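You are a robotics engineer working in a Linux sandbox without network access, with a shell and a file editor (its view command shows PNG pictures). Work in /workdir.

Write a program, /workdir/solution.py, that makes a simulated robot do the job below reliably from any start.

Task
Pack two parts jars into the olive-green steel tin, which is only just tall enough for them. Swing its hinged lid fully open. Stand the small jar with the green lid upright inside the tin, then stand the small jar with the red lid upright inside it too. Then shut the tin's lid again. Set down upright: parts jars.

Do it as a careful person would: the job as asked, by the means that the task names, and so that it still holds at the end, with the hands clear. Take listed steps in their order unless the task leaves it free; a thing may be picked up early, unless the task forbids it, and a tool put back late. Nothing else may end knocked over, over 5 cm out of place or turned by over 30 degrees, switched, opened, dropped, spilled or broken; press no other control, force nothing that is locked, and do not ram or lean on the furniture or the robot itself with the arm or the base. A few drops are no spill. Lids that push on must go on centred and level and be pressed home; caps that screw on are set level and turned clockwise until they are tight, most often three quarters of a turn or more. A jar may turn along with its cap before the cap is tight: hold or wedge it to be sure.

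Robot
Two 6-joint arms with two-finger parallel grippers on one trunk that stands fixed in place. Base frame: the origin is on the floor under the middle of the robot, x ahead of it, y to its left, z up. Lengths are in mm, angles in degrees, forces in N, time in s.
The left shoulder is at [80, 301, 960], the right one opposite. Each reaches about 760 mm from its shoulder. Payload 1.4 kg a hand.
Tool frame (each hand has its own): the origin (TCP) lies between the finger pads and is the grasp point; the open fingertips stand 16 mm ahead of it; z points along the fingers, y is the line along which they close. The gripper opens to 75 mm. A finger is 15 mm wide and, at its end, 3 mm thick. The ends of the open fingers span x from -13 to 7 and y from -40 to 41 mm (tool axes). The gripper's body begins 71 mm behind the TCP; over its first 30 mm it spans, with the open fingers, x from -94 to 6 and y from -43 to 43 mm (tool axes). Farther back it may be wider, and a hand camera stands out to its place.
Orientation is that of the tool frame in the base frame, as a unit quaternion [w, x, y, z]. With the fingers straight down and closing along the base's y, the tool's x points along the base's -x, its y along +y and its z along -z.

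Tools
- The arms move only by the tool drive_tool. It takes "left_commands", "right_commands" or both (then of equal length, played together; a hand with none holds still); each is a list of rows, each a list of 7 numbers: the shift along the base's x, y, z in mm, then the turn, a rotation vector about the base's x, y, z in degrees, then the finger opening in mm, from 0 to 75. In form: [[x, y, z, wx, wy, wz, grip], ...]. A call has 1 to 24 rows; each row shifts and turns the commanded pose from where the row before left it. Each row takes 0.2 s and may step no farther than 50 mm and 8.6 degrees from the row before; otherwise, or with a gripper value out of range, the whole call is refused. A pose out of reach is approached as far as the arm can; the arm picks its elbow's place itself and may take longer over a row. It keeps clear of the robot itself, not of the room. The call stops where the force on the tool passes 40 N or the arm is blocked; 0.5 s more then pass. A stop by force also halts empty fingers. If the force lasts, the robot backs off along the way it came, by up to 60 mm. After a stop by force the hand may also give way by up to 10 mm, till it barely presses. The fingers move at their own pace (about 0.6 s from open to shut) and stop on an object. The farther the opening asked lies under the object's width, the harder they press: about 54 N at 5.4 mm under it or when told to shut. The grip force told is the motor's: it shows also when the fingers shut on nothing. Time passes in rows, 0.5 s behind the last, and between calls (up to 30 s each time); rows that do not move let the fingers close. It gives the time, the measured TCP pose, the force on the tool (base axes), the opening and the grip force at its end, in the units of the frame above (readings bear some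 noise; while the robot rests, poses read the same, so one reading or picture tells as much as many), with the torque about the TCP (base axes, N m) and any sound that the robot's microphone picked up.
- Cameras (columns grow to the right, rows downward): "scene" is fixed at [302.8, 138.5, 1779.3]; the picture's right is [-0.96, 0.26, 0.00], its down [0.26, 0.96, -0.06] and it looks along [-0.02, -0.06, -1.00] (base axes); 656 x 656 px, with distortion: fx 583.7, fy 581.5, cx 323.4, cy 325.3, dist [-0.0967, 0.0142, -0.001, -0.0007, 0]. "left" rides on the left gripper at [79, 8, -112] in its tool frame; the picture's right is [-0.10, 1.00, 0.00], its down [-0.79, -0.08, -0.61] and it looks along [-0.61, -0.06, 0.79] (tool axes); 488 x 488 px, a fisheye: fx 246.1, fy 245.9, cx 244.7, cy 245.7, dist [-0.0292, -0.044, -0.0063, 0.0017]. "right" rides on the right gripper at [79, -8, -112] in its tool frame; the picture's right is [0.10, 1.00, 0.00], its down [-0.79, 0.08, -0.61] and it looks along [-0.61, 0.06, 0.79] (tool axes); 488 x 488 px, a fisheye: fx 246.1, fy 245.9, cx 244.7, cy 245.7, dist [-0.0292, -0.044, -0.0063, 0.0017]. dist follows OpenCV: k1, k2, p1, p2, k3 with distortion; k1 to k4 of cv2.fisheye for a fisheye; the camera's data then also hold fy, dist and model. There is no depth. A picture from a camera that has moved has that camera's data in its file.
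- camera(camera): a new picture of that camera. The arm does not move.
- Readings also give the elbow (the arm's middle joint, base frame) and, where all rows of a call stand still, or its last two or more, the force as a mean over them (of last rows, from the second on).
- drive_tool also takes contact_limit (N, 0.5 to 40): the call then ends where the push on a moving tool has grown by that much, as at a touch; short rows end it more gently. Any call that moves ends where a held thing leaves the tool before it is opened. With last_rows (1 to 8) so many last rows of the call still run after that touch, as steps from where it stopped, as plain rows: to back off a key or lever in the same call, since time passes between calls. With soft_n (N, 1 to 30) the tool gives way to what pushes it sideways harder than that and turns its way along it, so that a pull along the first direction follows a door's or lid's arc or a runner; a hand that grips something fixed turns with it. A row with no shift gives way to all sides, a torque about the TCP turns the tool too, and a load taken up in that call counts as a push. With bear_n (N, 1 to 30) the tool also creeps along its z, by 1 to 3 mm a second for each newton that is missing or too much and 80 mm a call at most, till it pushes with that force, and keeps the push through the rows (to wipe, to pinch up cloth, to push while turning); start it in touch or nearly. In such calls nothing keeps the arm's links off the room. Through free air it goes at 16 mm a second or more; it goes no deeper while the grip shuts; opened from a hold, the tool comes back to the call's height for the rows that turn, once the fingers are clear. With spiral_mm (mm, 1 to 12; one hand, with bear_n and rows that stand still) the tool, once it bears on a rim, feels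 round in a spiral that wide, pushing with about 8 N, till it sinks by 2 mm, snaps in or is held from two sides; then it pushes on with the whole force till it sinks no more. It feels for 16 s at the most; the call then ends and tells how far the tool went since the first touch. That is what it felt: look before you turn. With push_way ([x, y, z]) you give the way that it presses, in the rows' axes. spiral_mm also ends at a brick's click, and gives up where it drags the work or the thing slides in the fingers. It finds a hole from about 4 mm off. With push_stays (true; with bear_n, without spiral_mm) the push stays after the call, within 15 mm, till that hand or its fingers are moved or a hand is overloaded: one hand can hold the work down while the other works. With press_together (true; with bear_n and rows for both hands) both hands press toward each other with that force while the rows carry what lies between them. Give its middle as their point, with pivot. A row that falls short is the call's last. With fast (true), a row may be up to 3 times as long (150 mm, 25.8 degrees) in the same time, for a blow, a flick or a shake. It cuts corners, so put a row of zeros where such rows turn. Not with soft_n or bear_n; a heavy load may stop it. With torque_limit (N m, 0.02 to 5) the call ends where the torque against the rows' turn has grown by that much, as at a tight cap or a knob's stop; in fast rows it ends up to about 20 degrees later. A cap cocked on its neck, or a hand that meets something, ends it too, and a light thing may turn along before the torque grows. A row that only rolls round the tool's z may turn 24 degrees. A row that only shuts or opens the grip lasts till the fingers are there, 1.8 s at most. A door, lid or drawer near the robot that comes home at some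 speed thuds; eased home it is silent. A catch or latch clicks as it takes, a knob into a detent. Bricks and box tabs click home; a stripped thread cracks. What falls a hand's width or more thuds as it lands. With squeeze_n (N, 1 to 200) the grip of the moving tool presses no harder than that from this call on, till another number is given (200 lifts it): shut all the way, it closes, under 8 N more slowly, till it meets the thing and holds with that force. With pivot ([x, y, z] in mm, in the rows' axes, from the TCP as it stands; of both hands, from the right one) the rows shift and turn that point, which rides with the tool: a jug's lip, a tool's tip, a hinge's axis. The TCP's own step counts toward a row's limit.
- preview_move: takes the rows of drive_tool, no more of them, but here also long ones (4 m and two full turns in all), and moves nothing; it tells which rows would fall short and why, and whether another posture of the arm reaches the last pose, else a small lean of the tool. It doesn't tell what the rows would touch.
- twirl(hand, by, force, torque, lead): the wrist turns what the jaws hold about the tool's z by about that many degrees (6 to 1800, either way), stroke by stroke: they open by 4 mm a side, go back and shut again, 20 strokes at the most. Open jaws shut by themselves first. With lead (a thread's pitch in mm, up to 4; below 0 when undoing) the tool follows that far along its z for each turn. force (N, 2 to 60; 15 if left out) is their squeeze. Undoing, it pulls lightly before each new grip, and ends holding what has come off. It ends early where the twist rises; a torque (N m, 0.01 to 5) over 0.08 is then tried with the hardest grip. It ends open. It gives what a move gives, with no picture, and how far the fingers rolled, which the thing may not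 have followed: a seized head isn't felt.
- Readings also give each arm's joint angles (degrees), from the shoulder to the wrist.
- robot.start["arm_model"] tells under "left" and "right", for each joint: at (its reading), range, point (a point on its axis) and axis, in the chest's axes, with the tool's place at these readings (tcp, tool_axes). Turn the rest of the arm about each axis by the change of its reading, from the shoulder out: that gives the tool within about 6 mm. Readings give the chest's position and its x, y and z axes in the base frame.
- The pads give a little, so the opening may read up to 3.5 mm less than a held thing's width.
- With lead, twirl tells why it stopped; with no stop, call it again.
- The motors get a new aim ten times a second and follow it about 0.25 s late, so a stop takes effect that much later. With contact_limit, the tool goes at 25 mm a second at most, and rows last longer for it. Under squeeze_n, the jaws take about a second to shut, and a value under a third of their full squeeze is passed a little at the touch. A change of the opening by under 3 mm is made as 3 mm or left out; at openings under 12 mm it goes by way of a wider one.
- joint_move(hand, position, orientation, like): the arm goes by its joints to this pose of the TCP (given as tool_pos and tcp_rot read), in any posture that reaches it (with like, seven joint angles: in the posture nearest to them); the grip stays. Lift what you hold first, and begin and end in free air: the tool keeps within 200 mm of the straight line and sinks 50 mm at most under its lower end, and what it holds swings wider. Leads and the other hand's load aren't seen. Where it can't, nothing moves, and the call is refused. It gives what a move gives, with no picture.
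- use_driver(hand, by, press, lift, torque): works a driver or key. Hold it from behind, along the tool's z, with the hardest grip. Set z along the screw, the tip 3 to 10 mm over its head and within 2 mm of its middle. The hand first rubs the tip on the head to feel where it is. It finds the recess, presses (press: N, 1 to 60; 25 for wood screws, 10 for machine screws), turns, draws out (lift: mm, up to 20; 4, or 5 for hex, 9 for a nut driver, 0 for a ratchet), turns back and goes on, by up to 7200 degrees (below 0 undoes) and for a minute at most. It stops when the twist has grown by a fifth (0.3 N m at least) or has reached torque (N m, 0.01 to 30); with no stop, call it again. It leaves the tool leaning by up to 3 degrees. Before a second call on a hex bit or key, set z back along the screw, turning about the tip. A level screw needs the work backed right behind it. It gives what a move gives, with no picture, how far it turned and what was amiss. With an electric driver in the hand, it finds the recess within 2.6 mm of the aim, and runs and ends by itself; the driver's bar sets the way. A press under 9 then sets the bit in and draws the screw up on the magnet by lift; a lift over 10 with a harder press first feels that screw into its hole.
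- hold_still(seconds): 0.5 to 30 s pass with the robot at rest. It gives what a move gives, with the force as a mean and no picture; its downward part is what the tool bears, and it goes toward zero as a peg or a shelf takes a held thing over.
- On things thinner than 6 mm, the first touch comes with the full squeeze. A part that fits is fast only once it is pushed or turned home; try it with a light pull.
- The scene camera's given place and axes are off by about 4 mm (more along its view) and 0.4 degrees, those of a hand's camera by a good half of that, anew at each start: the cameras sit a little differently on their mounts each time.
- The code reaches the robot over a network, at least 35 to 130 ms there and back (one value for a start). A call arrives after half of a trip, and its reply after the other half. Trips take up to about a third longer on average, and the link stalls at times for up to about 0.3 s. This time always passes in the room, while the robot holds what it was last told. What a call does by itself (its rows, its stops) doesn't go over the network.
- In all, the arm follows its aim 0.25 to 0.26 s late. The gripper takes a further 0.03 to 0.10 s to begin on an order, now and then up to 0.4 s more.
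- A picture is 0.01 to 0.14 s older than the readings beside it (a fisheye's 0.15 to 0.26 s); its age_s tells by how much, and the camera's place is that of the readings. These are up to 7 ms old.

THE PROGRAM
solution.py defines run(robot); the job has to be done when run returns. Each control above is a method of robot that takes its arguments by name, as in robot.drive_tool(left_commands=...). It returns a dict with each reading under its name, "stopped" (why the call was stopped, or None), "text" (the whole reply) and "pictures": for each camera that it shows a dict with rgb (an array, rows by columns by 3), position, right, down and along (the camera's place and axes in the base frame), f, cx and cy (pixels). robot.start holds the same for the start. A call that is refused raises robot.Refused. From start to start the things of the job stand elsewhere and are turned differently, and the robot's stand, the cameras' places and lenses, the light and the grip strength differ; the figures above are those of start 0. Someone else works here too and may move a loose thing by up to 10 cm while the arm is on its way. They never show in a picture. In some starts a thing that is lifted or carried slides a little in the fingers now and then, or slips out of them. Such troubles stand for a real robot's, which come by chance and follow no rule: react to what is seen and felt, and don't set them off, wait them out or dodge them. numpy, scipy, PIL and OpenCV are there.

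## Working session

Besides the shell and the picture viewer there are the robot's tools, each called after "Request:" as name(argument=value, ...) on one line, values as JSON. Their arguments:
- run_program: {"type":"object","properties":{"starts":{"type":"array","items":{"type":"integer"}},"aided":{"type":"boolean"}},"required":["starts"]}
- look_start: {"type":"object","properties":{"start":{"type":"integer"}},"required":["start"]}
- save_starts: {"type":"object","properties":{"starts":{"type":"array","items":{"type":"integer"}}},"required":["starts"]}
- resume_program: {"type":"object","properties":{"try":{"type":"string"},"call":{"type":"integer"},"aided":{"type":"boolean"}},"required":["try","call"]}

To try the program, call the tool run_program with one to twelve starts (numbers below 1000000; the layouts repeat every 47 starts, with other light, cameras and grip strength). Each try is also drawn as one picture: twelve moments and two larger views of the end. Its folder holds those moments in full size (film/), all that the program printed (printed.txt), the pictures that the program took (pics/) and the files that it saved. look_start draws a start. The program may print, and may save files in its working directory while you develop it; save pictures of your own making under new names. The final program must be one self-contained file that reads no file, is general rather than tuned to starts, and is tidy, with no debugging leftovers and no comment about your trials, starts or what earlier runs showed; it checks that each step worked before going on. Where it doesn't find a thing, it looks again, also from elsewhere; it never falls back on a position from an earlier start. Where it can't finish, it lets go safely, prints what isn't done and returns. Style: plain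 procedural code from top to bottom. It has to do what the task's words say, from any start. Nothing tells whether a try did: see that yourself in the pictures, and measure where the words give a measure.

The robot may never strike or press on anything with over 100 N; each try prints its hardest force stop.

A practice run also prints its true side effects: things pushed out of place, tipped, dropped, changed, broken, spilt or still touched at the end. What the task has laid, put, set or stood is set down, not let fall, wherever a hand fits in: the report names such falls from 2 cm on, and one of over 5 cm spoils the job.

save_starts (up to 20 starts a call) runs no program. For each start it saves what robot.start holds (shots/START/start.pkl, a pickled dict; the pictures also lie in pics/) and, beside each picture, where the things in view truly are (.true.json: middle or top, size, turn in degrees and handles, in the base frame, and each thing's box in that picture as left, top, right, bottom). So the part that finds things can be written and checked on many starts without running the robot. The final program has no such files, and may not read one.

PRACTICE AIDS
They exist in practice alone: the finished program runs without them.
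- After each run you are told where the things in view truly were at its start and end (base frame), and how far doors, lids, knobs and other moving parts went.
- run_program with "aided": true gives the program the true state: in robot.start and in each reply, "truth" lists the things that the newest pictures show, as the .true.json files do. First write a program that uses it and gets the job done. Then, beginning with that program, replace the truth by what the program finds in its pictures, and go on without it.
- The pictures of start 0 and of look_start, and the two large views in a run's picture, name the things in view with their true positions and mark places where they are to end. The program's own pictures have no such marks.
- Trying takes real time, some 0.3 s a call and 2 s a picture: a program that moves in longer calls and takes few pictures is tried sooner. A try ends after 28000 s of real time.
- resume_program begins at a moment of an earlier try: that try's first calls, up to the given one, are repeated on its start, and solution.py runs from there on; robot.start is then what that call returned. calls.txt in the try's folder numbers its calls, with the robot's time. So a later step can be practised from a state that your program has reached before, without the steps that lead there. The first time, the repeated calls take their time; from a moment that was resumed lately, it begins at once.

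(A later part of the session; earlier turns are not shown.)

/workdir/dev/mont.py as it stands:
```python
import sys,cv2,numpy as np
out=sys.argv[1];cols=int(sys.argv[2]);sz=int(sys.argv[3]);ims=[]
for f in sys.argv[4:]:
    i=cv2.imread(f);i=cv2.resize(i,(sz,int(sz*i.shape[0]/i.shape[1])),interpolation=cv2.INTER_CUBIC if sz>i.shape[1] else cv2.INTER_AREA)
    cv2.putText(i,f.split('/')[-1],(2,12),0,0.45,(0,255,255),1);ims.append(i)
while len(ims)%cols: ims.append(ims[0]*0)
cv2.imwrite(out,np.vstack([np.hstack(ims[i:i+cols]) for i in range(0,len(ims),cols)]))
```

View /workdir/pics/a.png

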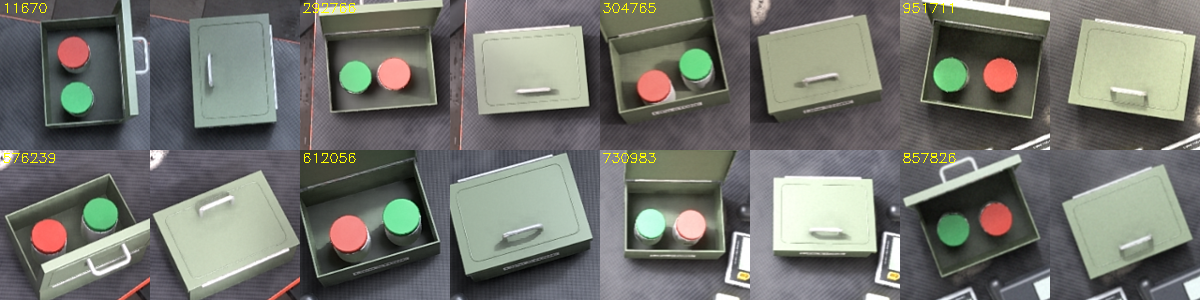

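View /workdir/runs/053_start482935/film.png

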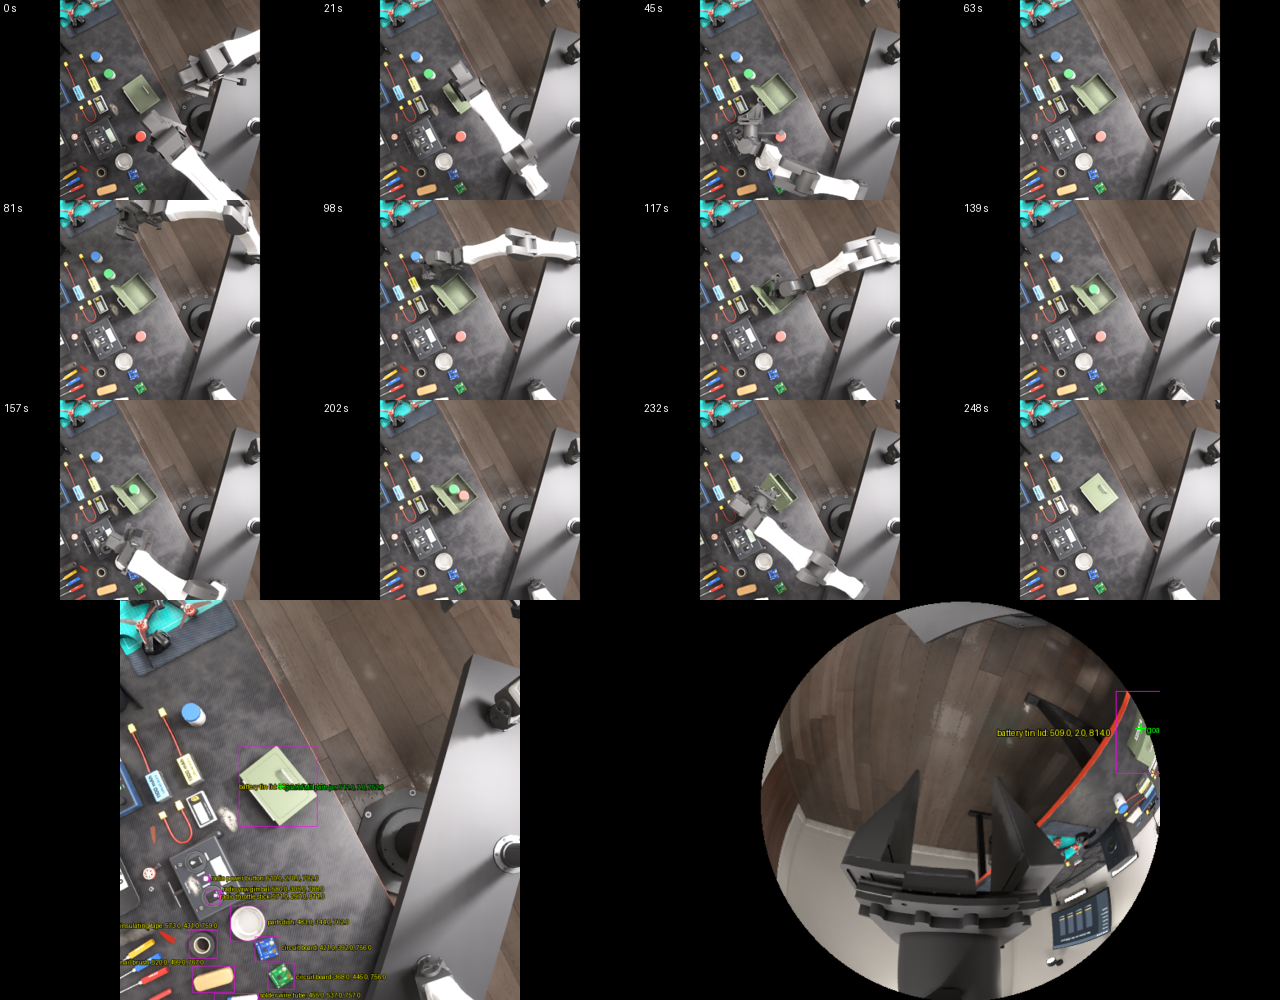

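Request:
run_program(starts=[40,41,42,43,44,45,46])

```text
start 40: the program ran to its end; ended at 208 s after 127 calls; force stops 0; side effects: none; picture: runs/055_start40/film.png
truly, at the start (base frame, mm): battery tin lid middle [439.0, 77.0, 814.0], turned to -0.0 degrees (shut 0.0, open 100.0); M5 parts jar middle [537.0, -27.0, 777.0], turned -45.0 degrees; M3 parts jar middle [296.0, 213.0, 777.0], turned -45.0 degrees; red jar lid middle [296.0, 213.0, 802.0], turned -45.0 degrees; parts dish middle [447.0, 380.0, 762.0], turned -45.0 degrees; circuit board middle [385.0, 428.0, 756.0], turned -53.0 degrees; steel battery tin middle [443.0, 82.0, 781.0], turned -36.0 degrees; radio yaw gimbal middle [544.0, 341.0, 788.0], turned to 0.0 degrees (shut -25.0, open 25.0); green jar lid middle [537.0, -27.0, 802.0], turned -45.0 degrees; circuit board middle [332.0, 481.0, 756.0], turned -39.0 degrees; radio controller middle [579.0, 310.0, 774.0], turned -45.0 degrees; radio roll gimbal middle [609.0, 276.0, 788.0], turned to 0.0 degrees (shut -25.0, open 25.0); insulating tape middle [537.0, 467.0, 759.0], turned -45.0 degrees; nail brush middle [484.0, 534.0, 767.0], turned 35.0 degrees; blue jar lid middle [629.0, -91.0, 802.0], turned -45.0 degrees; solder wire tube middle [419.0, 572.0, 757.0], turned 25.0 degrees
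truly, at the end (base frame, mm): battery tin lid middle [441.0, 79.0, 814.0], turned to -0.0 degrees (shut 0.0, open 100.0); circuit board middle [332.0, 481.0, 756.0], turned -39.0 degrees; circuit board middle [385.0, 428.0, 756.0], turned -53.0 degrees; solder wire tube middle [419.0, 572.0, 757.0], turned 25.0 degrees; parts dish middle [447.0, 380.0, 762.0], turned -45.0 degrees; nail brush middle [484.0, 534.0, 767.0], turned 35.0 degrees; radio throttle stick middle [536.0, 333.0, 811.0], turned to -25.0 degrees (shut -25.0, open 25.0); soldering iron cord middle [178.0, 682.0, 756.0]; radio yaw gimbal middle [544.0, 341.0, 788.0], turned to 0.0 degrees (shut -25.0, open 25.0); insulating tape middle [537.0, 467.0, 759.0], turned -45.0 degrees; radio power button middle [574.0, 306.0, 792.0], slid to -0.0 (shut 0.0, open 2.0); radio controller middle [579.0, 310.0, 774.0], turned -45.0 degrees; radio pitch stick middle [609.0, 276.0, 814.0], turned to -0.0 degrees (shut -25.0, open 25.0)
truly, parts that move: battery tin lid turns from 0 (shut) to 100 (open) degrees: -0 at the start, -0 to 99.9 on the way, -0 at the end; radio yaw gimbal turns from -25 (shut) to 25 (open) degrees: 0 at the start, 0 to 0 on the way, 0 at the end; radio roll gimbal turns from -25 (shut) to 25 (open) degrees: 0 at the start, 0 to 0 on the way, 0 at the end; brass wool slides from 0 (shut) to 7 (open) mm: -0 at the start, -0 to -0 on the way, -0 at the end; soldering station switch turns from -20 (shut) to 20 (open) degrees: -20 at the start, -20 to -20 on the way, -20 at the end; radio throttle stick turns from -25 (shut) to 25 (open) degrees: -25 at the start, -25 to -25 on the way, -25 at the end; radio pitch stick turns from -25 (shut) to 25 (open) degrees: -0 at the start, -0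 to -0 on the way, -0 at the end; radio power button slides from 0 (shut) to 2 (open) mm: -0 at the start, -0 to -0 on the way, -0 at the end
Done: both jars stand in the tin and its lid is shut.

start 41: the program ran to its end; ended at 218 s after 122 calls; force stops 0; side effects: none; picture: runs/055_start41/film.png
truly, at the start (base frame, mm): battery tin lid middle [464.0, -74.0, 814.0], turned to -0.0 degrees (shut 0.0, open 100.0); M5 parts jar middle [603.0, -165.0, 777.0], turned -45.0 degrees; M3 parts jar middle [363.0, 76.0, 777.0], turned -45.0 degrees; red jar lid middle [363.0, 76.0, 802.0], turned -45.0 degrees; steel battery tin middle [458.0, -76.0, 781.0], turned 109.0 degrees; green jar lid middle [603.0, -165.0, 802.0], turned -45.0 degrees; radio throttle stick middle [536.0, 262.0, 811.0], turned to -25.0 degrees (shut -25.0, open 25.0); parts dish middle [447.0, 309.0, 762.0], turned -45.0 degrees; circuit board middle [385.0, 357.0, 756.0], turned -53.0 degrees; radio yaw gimbal middle [544.0, 270.0, 788.0], turned to 0.0 degrees (shut -25.0, open 25.0); radio power button middle [574.0, 235.0, 792.0], slid to -0.0 (shut 0.0, open 2.0); radio pitch stick middle [609.0, 205.0, 814.0], turned to -0.0 degrees (shut -25.0, open 25.0); radio controller middle [579.0, 240.0, 774.0], turned -45.0 degrees; radio roll gimbal middle [609.0, 205.0, 788.0], turned to 0.0 degrees (shut -25.0, open 25.0); circuit board middle [332.0, 410.0, 756.0], turned -39.0 degrees
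truly, at the end (base frame, mm): battery tin lid middle [463.0, -74.0, 814.0], turned to -0.0 degrees (shut 0.0, open 100.0); steel battery tin top [458.0, -76.0, 752.0], turned 109.0 degrees; M3 parts jar middle [458.0, -51.0, 779.0], turned 84.0 degrees; circuit board middle [332.0, 410.0, 756.0], turned -39.0 degrees; soldering iron middle [348.0, 589.0, 790.0], turned 45.0 degrees; circuit board middle [385.0, 357.0, 756.0], turned -53.0 degrees; solder wire tube middle [419.0, 501.0, 757.0], turned 25.0 degrees; iron stand middle [339.0, 580.0, 775.0], turned -45.0 degrees; soldering iron cord middle [178.0, 612.0, 756.0]; nail brush middle [484.0, 463.0, 767.0], turned 35.0 degrees; parts dish middle [447.0, 309.0, 762.0], turned -45.0 degrees; insulating tape middle [537.0, 396.0, 759.0], turned -45.0 degrees; radio throttle stick middle [536.0, 262.0, 811.0], turned to -25.0 degrees (shut -25.0, open 25.0); radio yaw gimbal middle [544.0, 270.0, 788.0], turned to 0.0 degrees (shut -25.0, open 25.0); radio power button middle [574.0, 235.0, 792.0], slid to -0.0 (shut 0.0, open 2.0); radio controller middle [579.0, 240.0, 774.0], turned -45.0 degrees
truly, parts that move: battery tin lid turns from 0 (shut) to 100 (open) degrees: -0 at the start, -0 to 98.1 on the way, -0 at the end; radio throttle stick turns from -25 (shut) to 25 (open) degrees: -25 at the start, -25 to -25 on the way, -25 at the end; radio yaw gimbal turns from -25 (shut) to 25 (open) degrees: 0 at the start, 0 to 0 on the way, 0 at the end; radio power button slides from 0 (shut) to 2 (open) mm: -0 at the start, -0 to -0 on the way, -0 at the end; radio pitch stick turns from -25 (shut) to 25 (open) degrees: -0 at the start, -0 to -0 on the way, -0 at the end; radio roll gimbal turns from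 -25 (shut) to 25 (open) degrees: 0 at the start, 0 to 0 on the way, 0 at the end; brass wool slides from 0 (shut) to 7 (open) mm: -0 at the start, -0 to -0 on the way, -0 at the end
Done: both jars stand in the tin and its lid is shut.

start 42: the program ran to its end; ended at 410 s after 210 calls; force stops 0; side effects: none; picture: runs/055_start42/film.png
truly, at the start (base frame, mm): battery tin lid middle [620.0, 8.0, 814.0], turned to -0.0 degrees (shut 0.0, open 100.0); M5 parts jar middle [682.0, -110.0, 777.0], turned -45.0 degrees; M3 parts jar middle [442.0, 131.0, 777.0], turned -45.0 degrees; red jar lid middle [442.0, 131.0, 802.0], turned -45.0 degrees; circuit board middle [456.0, 357.0, 756.0], turned -53.0 degrees; parts dish middle [518.0, 309.0, 762.0], turned -45.0 degrees; circuit board middle [403.0, 410.0, 756.0], turned -39.0 degrees; radio throttle stick middle [607.0, 262.0, 811.0], turned to -25.0 degrees (shut -25.0, open 25.0); radio yaw gimbal middle [615.0, 270.0, 788.0], turned to 0.0 degrees (shut -25.0, open 25.0); radio power button middle [645.0, 235.0, 792.0], slid to -0.0 (shut 0.0, open 2.0); radio arm switch middle [630.0, 302.0, 803.0], turned to -20.0 degrees (shut -20.0, open 20.0); steel battery tin middle [624.0, 12.0, 781.0], turned -43.0 degrees; radio controller middle [649.0, 239.0, 774.0], turned -45.0 degrees; radio pitch stick middle [680.0, 205.0, 814.0], turned to -0.0 degrees (shut -25.0, open 25.0); radio roll gimbal middle [680.0, 205.0, 788.0], turned to 0.0 degrees (shut -25.0, open 25.0)
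truly, at the end (base frame, mm): battery tin lid middle [618.0, 10.0, 814.0], turned to -0.0 degrees (shut 0.0, open 100.0); steel battery tin top [622.0, 15.0, 752.0], turned -43.0 degrees; circuit board middle [403.0, 410.0, 756.0], turned -39.0 degrees; soldering iron middle [419.0, 588.0, 790.0], turned 45.0 degrees; soldering iron cord middle [249.0, 612.0, 756.0]; iron stand middle [410.0, 580.0, 775.0], turned -45.0 degrees; circuit board middle [456.0, 357.0, 756.0], turned -53.0 degrees; solder wire tube middle [490.0, 501.0, 757.0], turned 25.0 degrees; soldering station switch middle [411.0, 719.0, 833.0], turned to -20.0 degrees (shut -20.0, open 20.0); nail brush middle [555.0, 463.0, 767.0], turned 35.0 degrees; parts dish middle [518.0, 309.0, 762.0], turned -45.0 degrees; brass wool middle [548.0, 598.0, 769.0], slid to -0.0 (shut 0.0, open 7.0); brass wool tip cleaner middle [548.0, 598.0, 761.0], turned -45.0 degrees; soldering station middle [410.0, 764.0, 785.0], turned -45.0 degrees; insulating tape middle [608.0, 396.0, 759.0], turned -45.0 degrees; radio throttle stick middle [607.0, 262.0, 811.0], turned to -25.0 degrees (shut -25.0, open 25.0)
truly, parts that move: battery tin lid turns from 0 (shut) to 100 (open) degrees: -0 at the start, -0 to 99.4 on the way, -0 at the end; radio throttle stick turns from -25 (shut) to 25 (open) degrees: -25 at the start, -25 to -25 on the way, -25 at the end; radio yaw gimbal turns from -25 (shut) to 25 (open) degrees: 0 at the start, 0 to 0 on the way, 0 at the end; radio power button slides from 0 (shut) to 2 (open) mm: -0 at the start, -0 to -0 on the way, -0 at the end; radio arm switch turns from -20 (shut) to 20 (open) degrees: -20 at the start, -20 to -20 on the way, -20 at the end; radio pitch stick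 turns from -25 (shut) to 25 (open) degrees: -0 at the start, -0 to -0 on the way, -0 at the end; radio roll gimbal turns from -25 (shut) to 25 (open) degrees: 0 at the start, 0 to 0 on the way, 0 at the end; soldering station switch turns from -20 (shut) to 20 (open) degrees: -20 at the start, -20 to -20 on the way, -20 at the end
Done: both jars stand in the tin and its lid is shut.

start 43: the program ran to its end; ended at 203 s after 122 calls; force stops 0; side effects: none; picture: runs/055_start43/film.png
truly, at the start (base frame, mm): battery tin lid middle [504.0, -72.0, 814.0], turned to -0.0 degrees (shut 0.0, open 100.0); M5 parts jar middle [648.0, -209.0, 777.0], turned -45.0 degrees; M3 parts jar middle [407.0, 31.0, 777.0], turned -45.0 degrees; red jar lid middle [407.0, 31.0, 802.0], turned -45.0 degrees; steel battery tin middle [507.0, -77.0, 781.0], turned -145.0 degrees; green jar lid middle [648.0, -209.0, 802.0], turned -45.0 degrees; radio throttle stick middle [536.0, 262.0, 811.0], turned to -25.0 degrees (shut -25.0, open 25.0); parts dish middle [448.0, 309.0, 762.0], turned -45.0 degrees; circuit board middle [385.0, 357.0, 756.0], turned -53.0 degrees; radio yaw gimbal middle [544.0, 270.0, 788.0], turned to 0.0 degrees (shut -25.0, open 25.0); radio power button middle [574.0, 235.0, 792.0], slid to -0.0 (shut 0.0, open 2.0); radio pitch stick middle [610.0, 205.0, 814.0], turned to -0.0 degrees (shut -25.0, open 25.0); radio controller middle [579.0, 239.0, 774.0], turned -45.0 degrees; radio arm switch middle [559.0, 302.0, 803.0], turned to -20.0 degrees (shut -20.0, open 20.0); radio roll gimbal middle [610.0, 205.0, 788.0], turned to 0.0 degrees (shut -25.0, open 25.0); circuit board middle [332.0, 410.0, 756.0], turned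 -39.0 degrees
truly, at the end (base frame, mm): battery tin lid middle [513.0, -72.0, 814.0], turned to -0.0 degrees (shut 0.0, open 100.0); M3 parts jar middle [489.0, -85.0, 779.0], turned 37.0 degrees; circuit board middle [332.0, 410.0, 756.0], turned -39.0 degrees; soldering iron middle [348.0, 588.0, 790.0], turned 45.0 degrees; iron stand middle [339.0, 580.0, 775.0], turned -45.0 degrees; circuit board middle [385.0, 357.0, 756.0], turned -53.0 degrees; solder wire tube middle [420.0, 501.0, 757.0], turned 25.0 degrees; soldering iron cord middle [178.0, 612.0, 756.0]; nail brush middle [484.0, 463.0, 767.0], turned 35.0 degrees; parts dish middle [448.0, 309.0, 762.0], turned -45.0 degrees; brass wool middle [477.0, 598.0, 769.0], slid to -0.0 (shut 0.0, open 7.0); brass wool tip cleaner middle [477.0, 598.0, 761.0], turned -45.0 degrees; insulating tape middle [537.0, 396.0, 759.0], turned -45.0 degrees; radio throttle stick middle [536.0, 262.0, 811.0], turned to -25.0 degrees (shut -25.0, open 25.0); radio arm switch middle [559.0, 302.0, 803.0], turned to -20.0 degrees (shut -20.0, open 20.0); soldering station middle [339.0, 764.0, 785.0], turned -45.0 degrees
truly, parts that move: battery tin lid turns from 0 (shut) to 100 (open) degrees: -0 at the start, -0 to 98.8 on the way, -0 at the end; radio throttle stick turns from -25 (shut) to 25 (open) degrees: -25 at the start, -25 to -25 on the way, -25 at the end; radio yaw gimbal turns from -25 (shut) to 25 (open) degrees: 0 at the start, 0 to 0 on the way, 0 at the end; radio power button slides from 0 (shut) to 2 (open) mm: -0 at the start, -0 to -0 on the way, -0 at the end; radio pitch stick turns from -25 (shut) to 25 (open) degrees: -0 at the start, -0 to -0 on the way, -0 at the end; radio arm switch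 turns from -20 (shut) to 20 (open) degrees: -20 at the start, -20 to -20 on the way, -20 at the end; radio roll gimbal turns from -25 (shut) to 25 (open) degrees: 0 at the start, 0 to 0 on the way, 0 at the end; brass wool slides from 0 (shut) to 7 (open) mm: -0 at the start, -0 to -0 on the way, -0 at the end
Done: both jars stand in the tin and its lid is shut.

start 44: the program ran to its end; ended at 198 s after 116 calls; force stops 0; side effects: none; picture: runs/055_start44/film.png
truly, at the start (base frame, mm): battery tin lid middle [590.0, -3.0, 814.0], turned to -0.0 degrees (shut 0.0, open 100.0); M5 parts jar middle [673.0, -163.0, 777.0], turned -45.0 degrees; M3 parts jar middle [432.0, 77.0, 777.0], turned -45.0 degrees; red jar lid middle [432.0, 77.0, 802.0], turned -45.0 degrees; parts dish middle [483.0, 345.0, 762.0], turned -45.0 degrees; radio throttle stick middle [571.0, 297.0, 811.0], turned to -25.0 degrees (shut -25.0, open 25.0); circuit board middle [421.0, 393.0, 756.0], turned -53.0 degrees; radio yaw gimbal middle [580.0, 306.0, 788.0], turned to 0.0 degrees (shut -25.0, open 25.0); circuit board middle [368.0, 446.0, 756.0], turned -39.0 degrees; radio power button middle [609.0, 270.0, 792.0], slid to -0.0 (shut 0.0, open 2.0); steel battery tin middle [589.0, -9.0, 781.0], turned 170.0 degrees; radio controller middle [614.0, 275.0, 774.0], turned -45.0 degrees; radio pitch stick middle [645.0, 241.0, 814.0], turned to -0.0 degrees (shut -25.0, open 25.0); radio roll gimbal middle [645.0, 241.0, 788.0], turned to 0.0 degrees (shut -25.0, open 25.0); green jar lid middle [673.0, -163.0, 802.0], turned -45.0 degrees
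truly, at the end (base frame, mm): battery tin lid middle [588.0, -4.0, 814.0], turned to -0.0 degrees (shut 0.0, open 100.0); M5 parts jar middle [550.0, 6.0, 779.0], turned -86.0 degrees; steel battery tin top [587.0, -10.0, 752.0], turned 171.0 degrees; M3 parts jar middle [606.0, -7.0, 779.0], turned 28.0 degrees; circuit board middle [368.0, 446.0, 756.0], turned -39.0 degrees; circuit board middle [421.0, 393.0, 756.0], turned -53.0 degrees; parts dish middle [483.0, 345.0, 762.0], turned -45.0 degrees; nail brush middle [520.0, 499.0, 767.0], turned 35.0 degrees; radio throttle stick middle [571.0, 297.0, 811.0], turned to -25.0 degrees (shut -25.0, open 25.0); insulating tape middle [573.0, 432.0, 759.0], turned -45.0 degrees; radio yaw gimbal middle [580.0, 306.0, 788.0], turned to 0.0 degrees (shut -25.0, open 25.0)
truly, parts that move: battery tin lid turns from 0 (shut) to 100 (open) degrees: -0 at the start, -0 to 97.9 on the way, -0 at the end; radio throttle stick turns from -25 (shut) to 25 (open) degrees: -25 at the start, -25 to -25 on the way, -25 at the end; radio yaw gimbal turns from -25 (shut) to 25 (open) degrees: 0 at the start, 0 to 0 on the way, 0 at the end; radio power button slides from 0 (shut) to 2 (open) mm: -0 at the start, -0 to -0 on the way, -0 at the end; radio pitch stick turns from -25 (shut) to 25 (open) degrees: -0 at the start, -0 to -0 on the way, -0 at the end; radio roll gimbal turns from -25 (shut) to 25 (open) degrees: 0 at the start, 0 to 0 on the way, 0 at the end; brass wool slides from 0 (shut) to 7 (open) mm: -0 at the start, -0 to -0 on the way, -0 at the end; radio beeper switch turns from -20 (shut) to 20 (open) degrees: -20 at the start, -20 to -20 on the way, -20 at the end
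Done: both jars stand in the tin and its lid is shut.

start 45: the program ran to its end; ended at 207 s after 114 calls; force stops 0; side effects: none; picture: runs/055_start45/film.png
truly, at the start (base frame, mm): battery tin lid middle [419.0, 42.0, 814.0], turned to -0.0 degrees (shut 0.0, open 100.0); M5 parts jar middle [530.0, -92.0, 777.0], turned -45.0 degrees; M3 parts jar middle [290.0, 148.0, 777.0], turned -45.0 degrees; red jar lid middle [290.0, 148.0, 802.0], turned -45.0 degrees; steel battery tin middle [422.0, 37.0, 781.0], turned -144.0 degrees; circuit board middle [385.0, 357.0, 756.0], turned -53.0 degrees; parts dish middle [448.0, 309.0, 762.0], turned -45.0 degrees; green jar lid middle [530.0, -92.0, 802.0], turned -45.0 degrees; circuit board middle [332.0, 410.0, 756.0], turned -39.0 degrees; radio yaw gimbal middle [544.0, 270.0, 788.0], turned to 0.0 degrees (shut -25.0, open 25.0); radio controller middle [579.0, 239.0, 774.0], turned -45.0 degrees; radio roll gimbal middle [610.0, 205.0, 788.0], turned to 0.0 degrees (shut -25.0, open 25.0); insulating tape middle [537.0, 396.0, 759.0], turned -45.0 degrees; nail brush middle [484.0, 463.0, 767.0], turned 35.0 degrees; solder wire tube middle [420.0, 501.0, 757.0], turned 25.0 degrees; blue jar lid middle [622.0, -156.0, 802.0], turned -45.0 degrees
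truly, at the end (base frame, mm): battery tin lid middle [429.0, 38.0, 814.0], turned to -0.0 degrees (shut 0.0, open 100.0); M5 parts jar middle [465.0, 52.0, 779.0], turned -114.0 degrees; steel battery tin top [432.0, 33.0, 752.0], turned -150.0 degrees; M3 parts jar middle [402.0, 30.0, 779.0], turned 9.0 degrees; circuit board middle [332.0, 410.0, 756.0], turned -39.0 degrees; soldering iron middle [348.0, 588.0, 790.0], turned 45.0 degrees; circuit board middle [385.0, 357.0, 756.0], turned -53.0 degrees; solder wire tube middle [420.0, 501.0, 757.0], turned 25.0 degrees; iron stand middle [339.0, 580.0, 775.0], turned -45.0 degrees; soldering iron cord middle [178.0, 612.0, 756.0]; nail brush middle [484.0, 463.0, 767.0], turned 35.0 degrees; parts dish middle [448.0, 309.0, 762.0], turned -45.0 degrees; brass wool tip cleaner middle [477.0, 598.0, 761.0], turned -45.0 degrees; insulating tape middle [537.0, 396.0, 759.0], turned -45.0 degrees; radio throttle stick middle [536.0, 262.0, 811.0], turned to -25.0 degrees (shut -25.0, open 25.0); radio yaw gimbal middle [544.0, 270.0, 788.0], turned to 0.0 degrees (shut -25.0, open 25.0)
truly, parts that move: battery tin lid turns from 0 (shut) to 100 (open) degrees: -0 at the start, -0 to 100 on the way, -0 at the end; radio yaw gimbal turns from -25 (shut) to 25 (open) degrees: 0 at the start, 0 to 0 on the way, 0 at the end; radio roll gimbal turns from -25 (shut) to 25 (open) degrees: 0 at the start, 0 to 0 on the way, 0 at the end; soldering station switch turns from -20 (shut) to 20 (open) degrees: -20 at the start, -20 to -20 on the way, -20 at the end; brass wool slides from 0 (shut) to 7 (open) mm: -0 at the start, -0 to -0 on the way, -0 at the end; radio throttle stick turns from -25 (shut) to 25 (open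) degrees: -25 at the start, -25 to -25 on the way, -25 at the end; radio power button slides from 0 (shut) to 2 (open) mm: -0 at the start, -0 to -0 on the way, -0 at the end; radio pitch stick turns from -25 (shut) to 25 (open) degrees: -0 at the start, -0 to -0 on the way, -0 at the end
Done: both jars stand in the tin and its lid is shut.

start 46: the program ran to its end; ended at 222 s after 135 calls; force stops 0; side effects: none; picture: runs/055_start46/film.png
truly, at the start (base frame, mm): battery tin lid middle [565.0, -147.0, 814.0], turned to -0.0 degrees (shut 0.0, open 100.0); M5 parts jar middle [670.0, -232.0, 777.0], turned -45.0 degrees; M3 parts jar middle [430.0, 9.0, 777.0], turned -45.0 degrees; red jar lid middle [430.0, 9.0, 802.0], turned -45.0 degrees; steel battery tin middle [563.0, -141.0, 781.0], turned 21.0 degrees; parts dish middle [483.0, 274.0, 762.0], turned -45.0 degrees; circuit board middle [421.0, 322.0, 756.0], turned -53.0 degrees; radio throttle stick middle [571.0, 227.0, 811.0], turned to -25.0 degrees (shut -25.0, open 25.0); circuit board middle [368.0, 375.0, 756.0], turned -39.0 degrees; radio yaw gimbal middle [580.0, 235.0, 788.0], turned to 0.0 degrees (shut -25.0, open 25.0); radio power button middle [609.0, 200.0, 792.0], slid to -0.0 (shut 0.0, open 2.0); radio controller middle [614.0, 204.0, 774.0], turned -45.0 degrees; radio pitch stick middle [645.0, 170.0, 814.0], turned to -0.0 degrees (shut -25.0, open 25.0); green jar lid middle [670.0, -232.0, 802.0], turned -45.0 degrees
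truly, at the end (base frame, mm): battery tin lid middle [562.0, -141.0, 814.0], turned to -0.0 degrees (shut 0.0, open 100.0); M3 parts jar middle [525.0, -157.0, 779.0], turned 27.0 degrees; soldering iron middle [384.0, 553.0, 790.0], turned 45.0 degrees; circuit board middle [368.0, 375.0, 756.0], turned -39.0 degrees; soldering iron cord middle [213.0, 576.0, 756.0]; iron stand middle [375.0, 545.0, 775.0], turned -45.0 degrees; solder wire tube middle [455.0, 466.0, 757.0], turned 25.0 degrees; soldering station switch middle [376.0, 684.0, 833.0], turned to -20.0 degrees (shut -20.0, open 20.0); circuit board middle [421.0, 322.0, 756.0], turned -53.0 degrees; nail brush middle [520.0, 428.0, 767.0], turned 35.0 degrees; brass wool middle [512.0, 562.0, 769.0], slid to -0.0 (shut 0.0, open 7.0); brass wool tip cleaner middle [512.0, 562.0, 761.0], turned -45.0 degrees; parts dish middle [483.0, 274.0, 762.0], turned -45.0 degrees; soldering station middle [374.0, 728.0, 785.0], turned -45.0 degrees; insulating tape middle [573.0, 361.0, 759.0], turned -45.0 degrees; radio throttle stick middle [571.0, 227.0, 811.0], turned to -25.0 degrees (shut -25.0, open 25.0)
truly, parts that move: battery tin lid turns from 0 (shut) to 100 (open) degrees: -0 at the start, -0 to 98.5 on the way, -0 at the end; radio throttle stick turns from -25 (shut) to 25 (open) degrees: -25 at the start, -25 to -25 on the way, -25 at the end; radio yaw gimbal turns from -25 (shut) to 25 (open) degrees: 0 at the start, 0 to 0 on the way, 0 at the end; radio power button slides from 0 (shut) to 2 (open) mm: -0 at the start, -0 to -0 on the way, -0 at the end; radio pitch stick turns from -25 (shut) to 25 (open) degrees: -0 at the start, -0 to -0 on the way, -0 at the end; soldering station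 switch turns from -20 (shut) to 20 (open) degrees: -20 at the start, -20 to -20 on the way, -20 at the end; brass wool slides from 0 (shut) to 7 (open) mm: -0 at the start, -0 to -0 on the way, -0 at the end; radio roll gimbal turns from -25 (shut) to 25 (open) degrees: 0 at the start, 0 to 0 on the way, 0 at the end
Done: both jars stand in the tin and its lid is shut.
```

```bash
cd /workdir && python3 dev/packed.py runs/055_*; ls runs/055_start42/pics/*scene.png | xargs -n1 basename | tr '\n' ' '
```

```text
000_scene.png 004_scene.png 012_scene.png 042_scene.png 071_scene.png 093_scene.png 100_scene.png 129_scene.png 154_scene.png 193_scene.png 217_scene.png 241_scene.png 
```

View /workdir/pics/a.png

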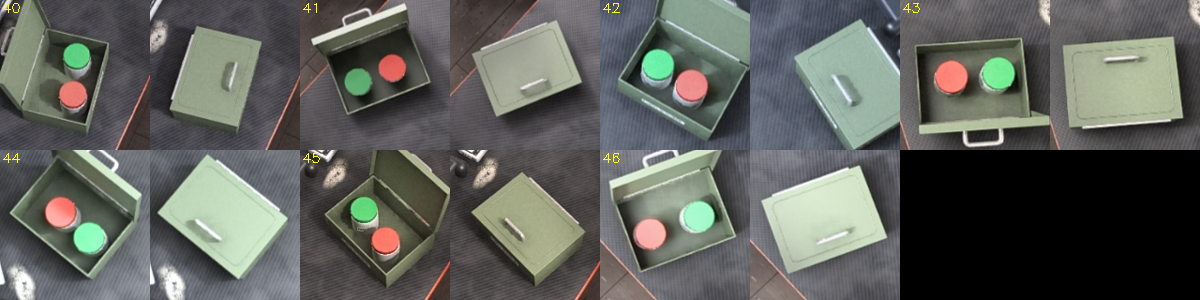

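View /workdir/runs/055_start42/film.png

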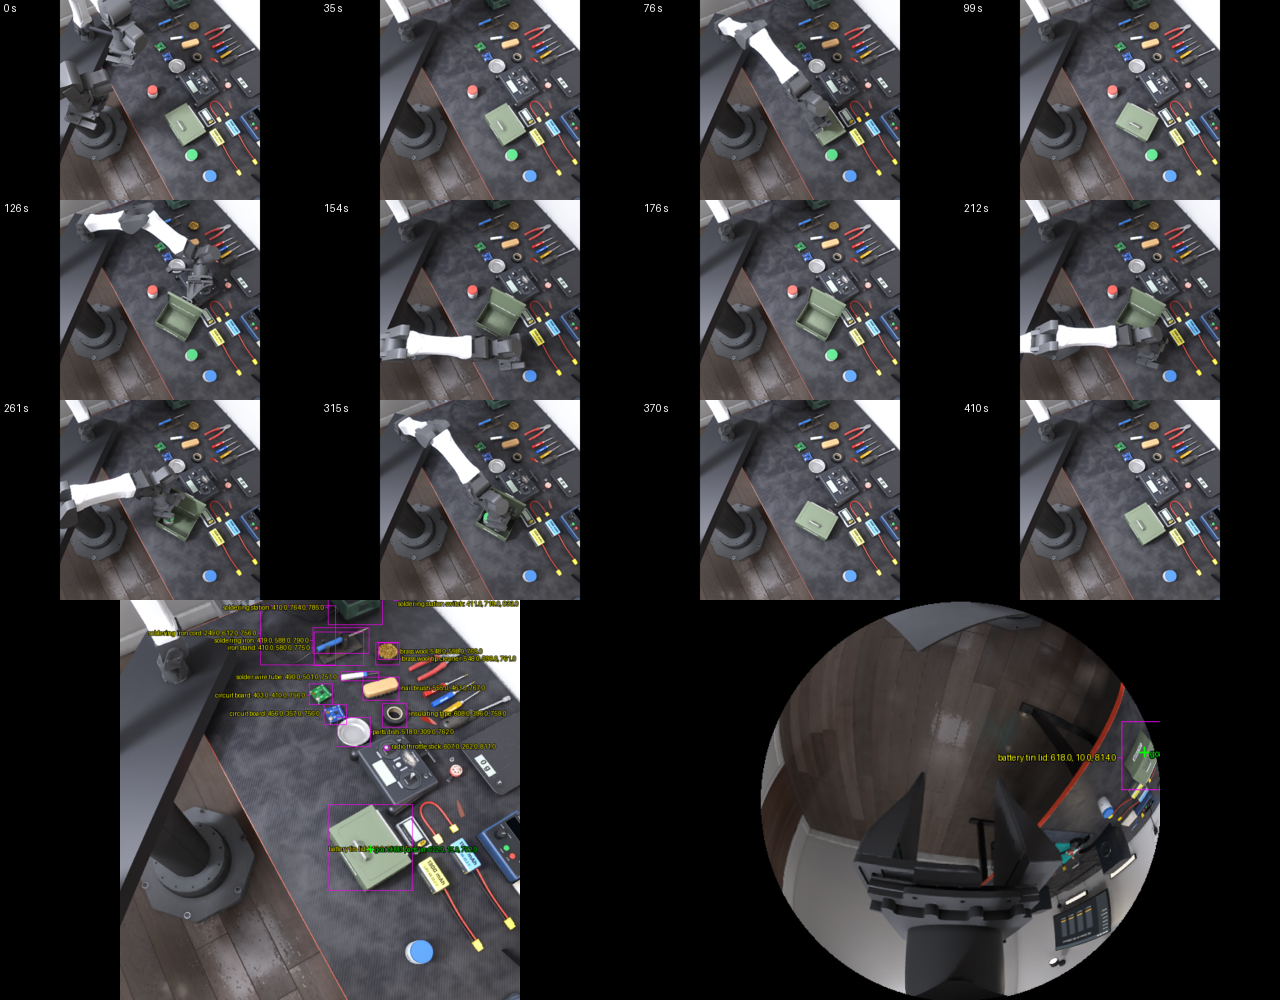

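```bash
cd /workdir && sed -n '60,100p' runs/055_start42/calls.txt | awk '{printf "%s:%s:%s ", $1,$2,substr($4,1,4)}'; echo; ls runs/055_start42/pics/*.png | xargs -n1 basename | tr '\n' ' '; echo; sed -n '/^def grip_jar(/,/^def feel_for_floor(/p' solution.py
```

```text
60:154.0:driv 61:155.0:driv 62:155.9:driv 63:156.0:came 64:158.0:driv 65:160.0:driv 66:161.1:driv 67:162.1:driv 68:163.0:driv 69:164.0:driv 70:164.9:driv 71:165.7:join 72:166.9:driv 73:170.6:driv 74:176.1:driv 75:176.2:came 76:182.5:driv 77:183.3:driv 78:183.5:came 79:185.1:driv 80:190.6:driv 81:190.7:came 82:197.1:driv 83:198.0:driv 84:198.2:came 85:201.2:driv 86:202.2:driv 87:203.1:driv 88:203.2:came 89:205.2:driv 90:206.3:driv 91:207.1:driv 92:208.1:driv 93:210.0:driv 94:211.0:driv 95:211.9:driv 96:213.3:driv 97:214.8:driv 98:217.0:driv 99:218.2:driv 100:219.5:driv 
000_left.png 000_right.png 000_scene.png 004_scene.png 008_right.png 012_scene.png 016_left.png 022_left.png 039_left.png 042_scene.png 046_left.png 052_left.png 061_left.png 067_left.png 071_scene.png 074_right.png 079_right.png 093_scene.png 096_right.png 100_scene.png 103_right.png 108_right.png 126_right.png 129_scene.png 133_right.png 136_right.png 147_right.png 151_right.png 154_scene.png 158_left.png 162_left.png 175_left.png 187_left.png 190_left.png 193_scene.png 196_left.png 201_left.png 215_left.png 217_scene.png 220_left.png 225_left.png 238_left.png 241_scene.png 
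def grip_jar(rig, hand):
    """Close the fingers, slowly and lightly at first so as not to jolt the parts in the jar. True if it is held."""
    for opening, squeeze in ((NARROW_OPENING, 200), (0.0, 4), (0.0, 18), (0.0, JAR_SQUEEZE)):
        set_fingers(rig, hand, opening, squeeze)
    return 38.0 < width_of(rig, hand) < 50.0


def take_jar(rig, world, colour, hand, grip):
    """Find a jar with the hand's camera, grip it, and lift it clear."""
    rig["opening"][hand], lift = pick_manner(world, colour)[:2]
    if not travel(rig, world, hand, nearest_joints(hand, backed_off(grip, 65))):
        return False
    for distance in (65, 32):
        if distance < 65:
            move(rig, hand, [backed_off(grip, 60), backed_off(grip, distance)])
            settle(rig, hand, backed_off(grip, distance))
        known = world["jars"][colour]
        jar = locate_jar(look(rig, hand), colour, known, 45 if distance == 65 else 12)
        if jar is None and distance < 65 and is_inside(world, known):
            break   # from this near, the tin's wall may hide it
        off = np.inf if jar is None else length((jar - known)[:3, 3])
        found = off < (70 if distance == 65 else 12)
        if found:
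            yaw = turn_vector(jar[:3, :3] @ known[:3, :3].T)[2]
            world["jars"][colour] = jar = make_pose(jar[:3, 3], turn_about(UP, yaw) @ known[:3, :3])
            grip = jar @ np.linalg.inv(known) @ grip
        if not found or off > 28 and np.isinf(pick_cost(world, colour, hand, grip[None], 2.5)):
            back_away(rig, hand, 70 - distance)
            return False

    arrived = settle(rig, hand, backed_off(grip, 15), 2.5) and settle(rig, hand, grip)
    held = arrived and grip_jar(rig, hand)
    if not held:
        set_fingers(rig, hand, pick_manner(world, colour)[0])
        back_away(rig, hand, 65)
        return False
    rig["load"][hand] = (colour, np.linalg.inv(pose_of(rig, hand)) @ world["jars"].pop(colour))
    rise(rig, hand, lift)
    return is_holding(rig, hand)


def sight_load(rig, hand):
    """See how the jar sits in the fingers. Returns the view, in which the jar is masked."""
    view, tool = look(rig, hand), pose_of(rig, hand)
    colour, carried = rig["load"][hand]
    jar = locate_jar(view["bare"], colour, tool @ carried, 6, (8, 3, 8, 3, 8, 3), tool[:3, :3], least_match=0.56)
    if jar is not None:
        rig["load"][hand] = (colour, np.linalg.inv(tool) @ jar)
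    return masked(view, *jar_balls(tool @ rig["load"][hand][1]))


def feel_for_floor(rig, hand, release, doubt):
```

```bash
cd /workdir && python3 - <<'EOF'
import cv2, numpy as np
for n in ('012','042','071','093','100'):
    im=cv2.imread(f'runs/055_start42/pics/{n}_scene.png'); b,g,r=[im[...,k].astype(int) for k in range(3)]
    m=cv2.morphologyEx(((g>r+45)&(g>b+20)).astype(np.uint8),cv2.MORPH_OPEN,np.ones((9,9),np.uint8))
    k,_,st,ce=cv2.connectedComponentsWithStats(m)
    print(n,[(np.round(ce[i],1).tolist(),int(st[i,4])) for i in range(1,k) if st[i,4]>500])
EOF
python3 dev/mont.py pics/a.png 4 300 runs/055_start42/pics/{074_right,079_right,103_right,108_right}.png; sed -n '/^def back_away(/,/^def set_fingers(/p' solution.py; sed -n '/^def pack_next_jar(/,/^def deal_with_load(/p' solution.py
```

```text
012 [([433.3, 506.5], 1072)]
042 [([433.2, 506.4], 1067)]
071 [([433.2, 506.4], 1069)]
093 [([433.2, 506.4], 1068)]
100 [([433.2, 506.4], 1072)]
def back_away(rig, hand, distance):
    pose = pose_of(rig, hand)
    return move(rig, hand, [backed_off(pose, d) for d in np.linspace(0, distance, 5)[1:]])


def settle(rig, hand, pose, tolerance=1.5):
    """Move to a pose and work off the miss that the soft joints leave."""
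    goal = nearest_joints(hand, pose)
    for _ in range(4):
        if not drive(rig, hand, [goal]):
            return False
        if length((pose_of(rig, hand) - tool_pose(hand, goal))[:3, 3]) > 4.0:
            come_to_rest(rig, hand)
        miss = length((pose_of(rig, hand) - tool_pose(hand, goal))[:3, 3])
        if miss < tolerance or miss > 15:
            break
        rig["trim"][hand] = np.clip(rig["trim"][hand] + 0.5 * (goal - joints_of(rig, hand)), -2.0, 2.0)
    if miss >= 5.0:
        take_up_aim(rig, hand)
    return miss < 5.0


def set_fingers(rig, hand, opening, squeeze=200):
def pack_next_jar(rig, world):
    """Take the next jar into the tin, or to a spot from which that can be done. False if there is no way."""
    colour = loose_jars(world)[0]
    transfer, stand = plan_packing(world)[1] or plan_packing(world, 2.5)[1], stand_in_tin
    if transfer is None and not stands_in_tin(world, world["jars"][colour]):
        transfer, stand = plan_relay(world, colour)[1], put_on_bench
    if transfer is None and not is_upright(world["jars"][colour]):
        transfer = plan_turning(world, colour)[1]
    if transfer is None:
        return False
    _, hand, grip, _, release = transfer
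    if not take_jar(rig, world, colour, hand, grip):
        FAILED_POSES[hand].append(grip)
    elif not stand(rig, world, hand, release):
        FAILED_POSES[hand].append(release)
    rise_from_lost_jar(rig, world, hand, colour)
    return True


def deal_with_load(rig, world, hand, patient):
```

View /workdir/pics/a.png

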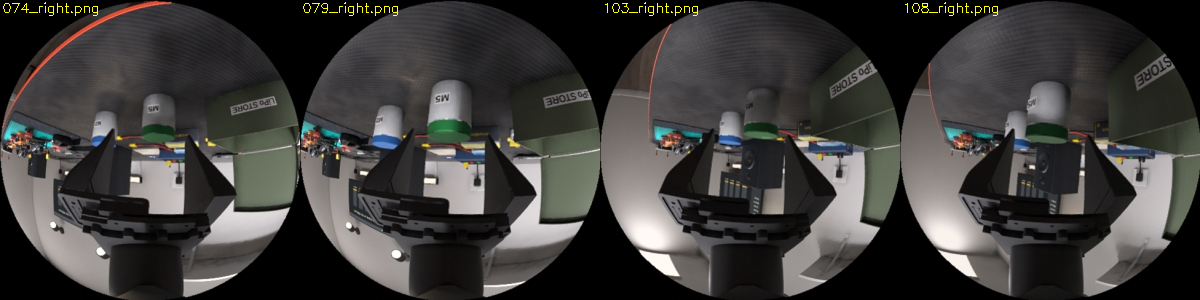

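```bash
cd /workdir && python3 - <<'EOF'
import random, glob
used={int(p.split('start')[-1]) for p in glob.glob('runs/*_start*') if p.split('start')[-1].isdigit()}
r=random.SystemRandom(); s=[]
while len(s)<3:
    n=r.randrange(1000,1000000)
    if n not in used: s.append(n)
print(s,[n%47 for n in s])
EOF
```

```text
[39974, 275271, 240176] [24, 39, 6]
```

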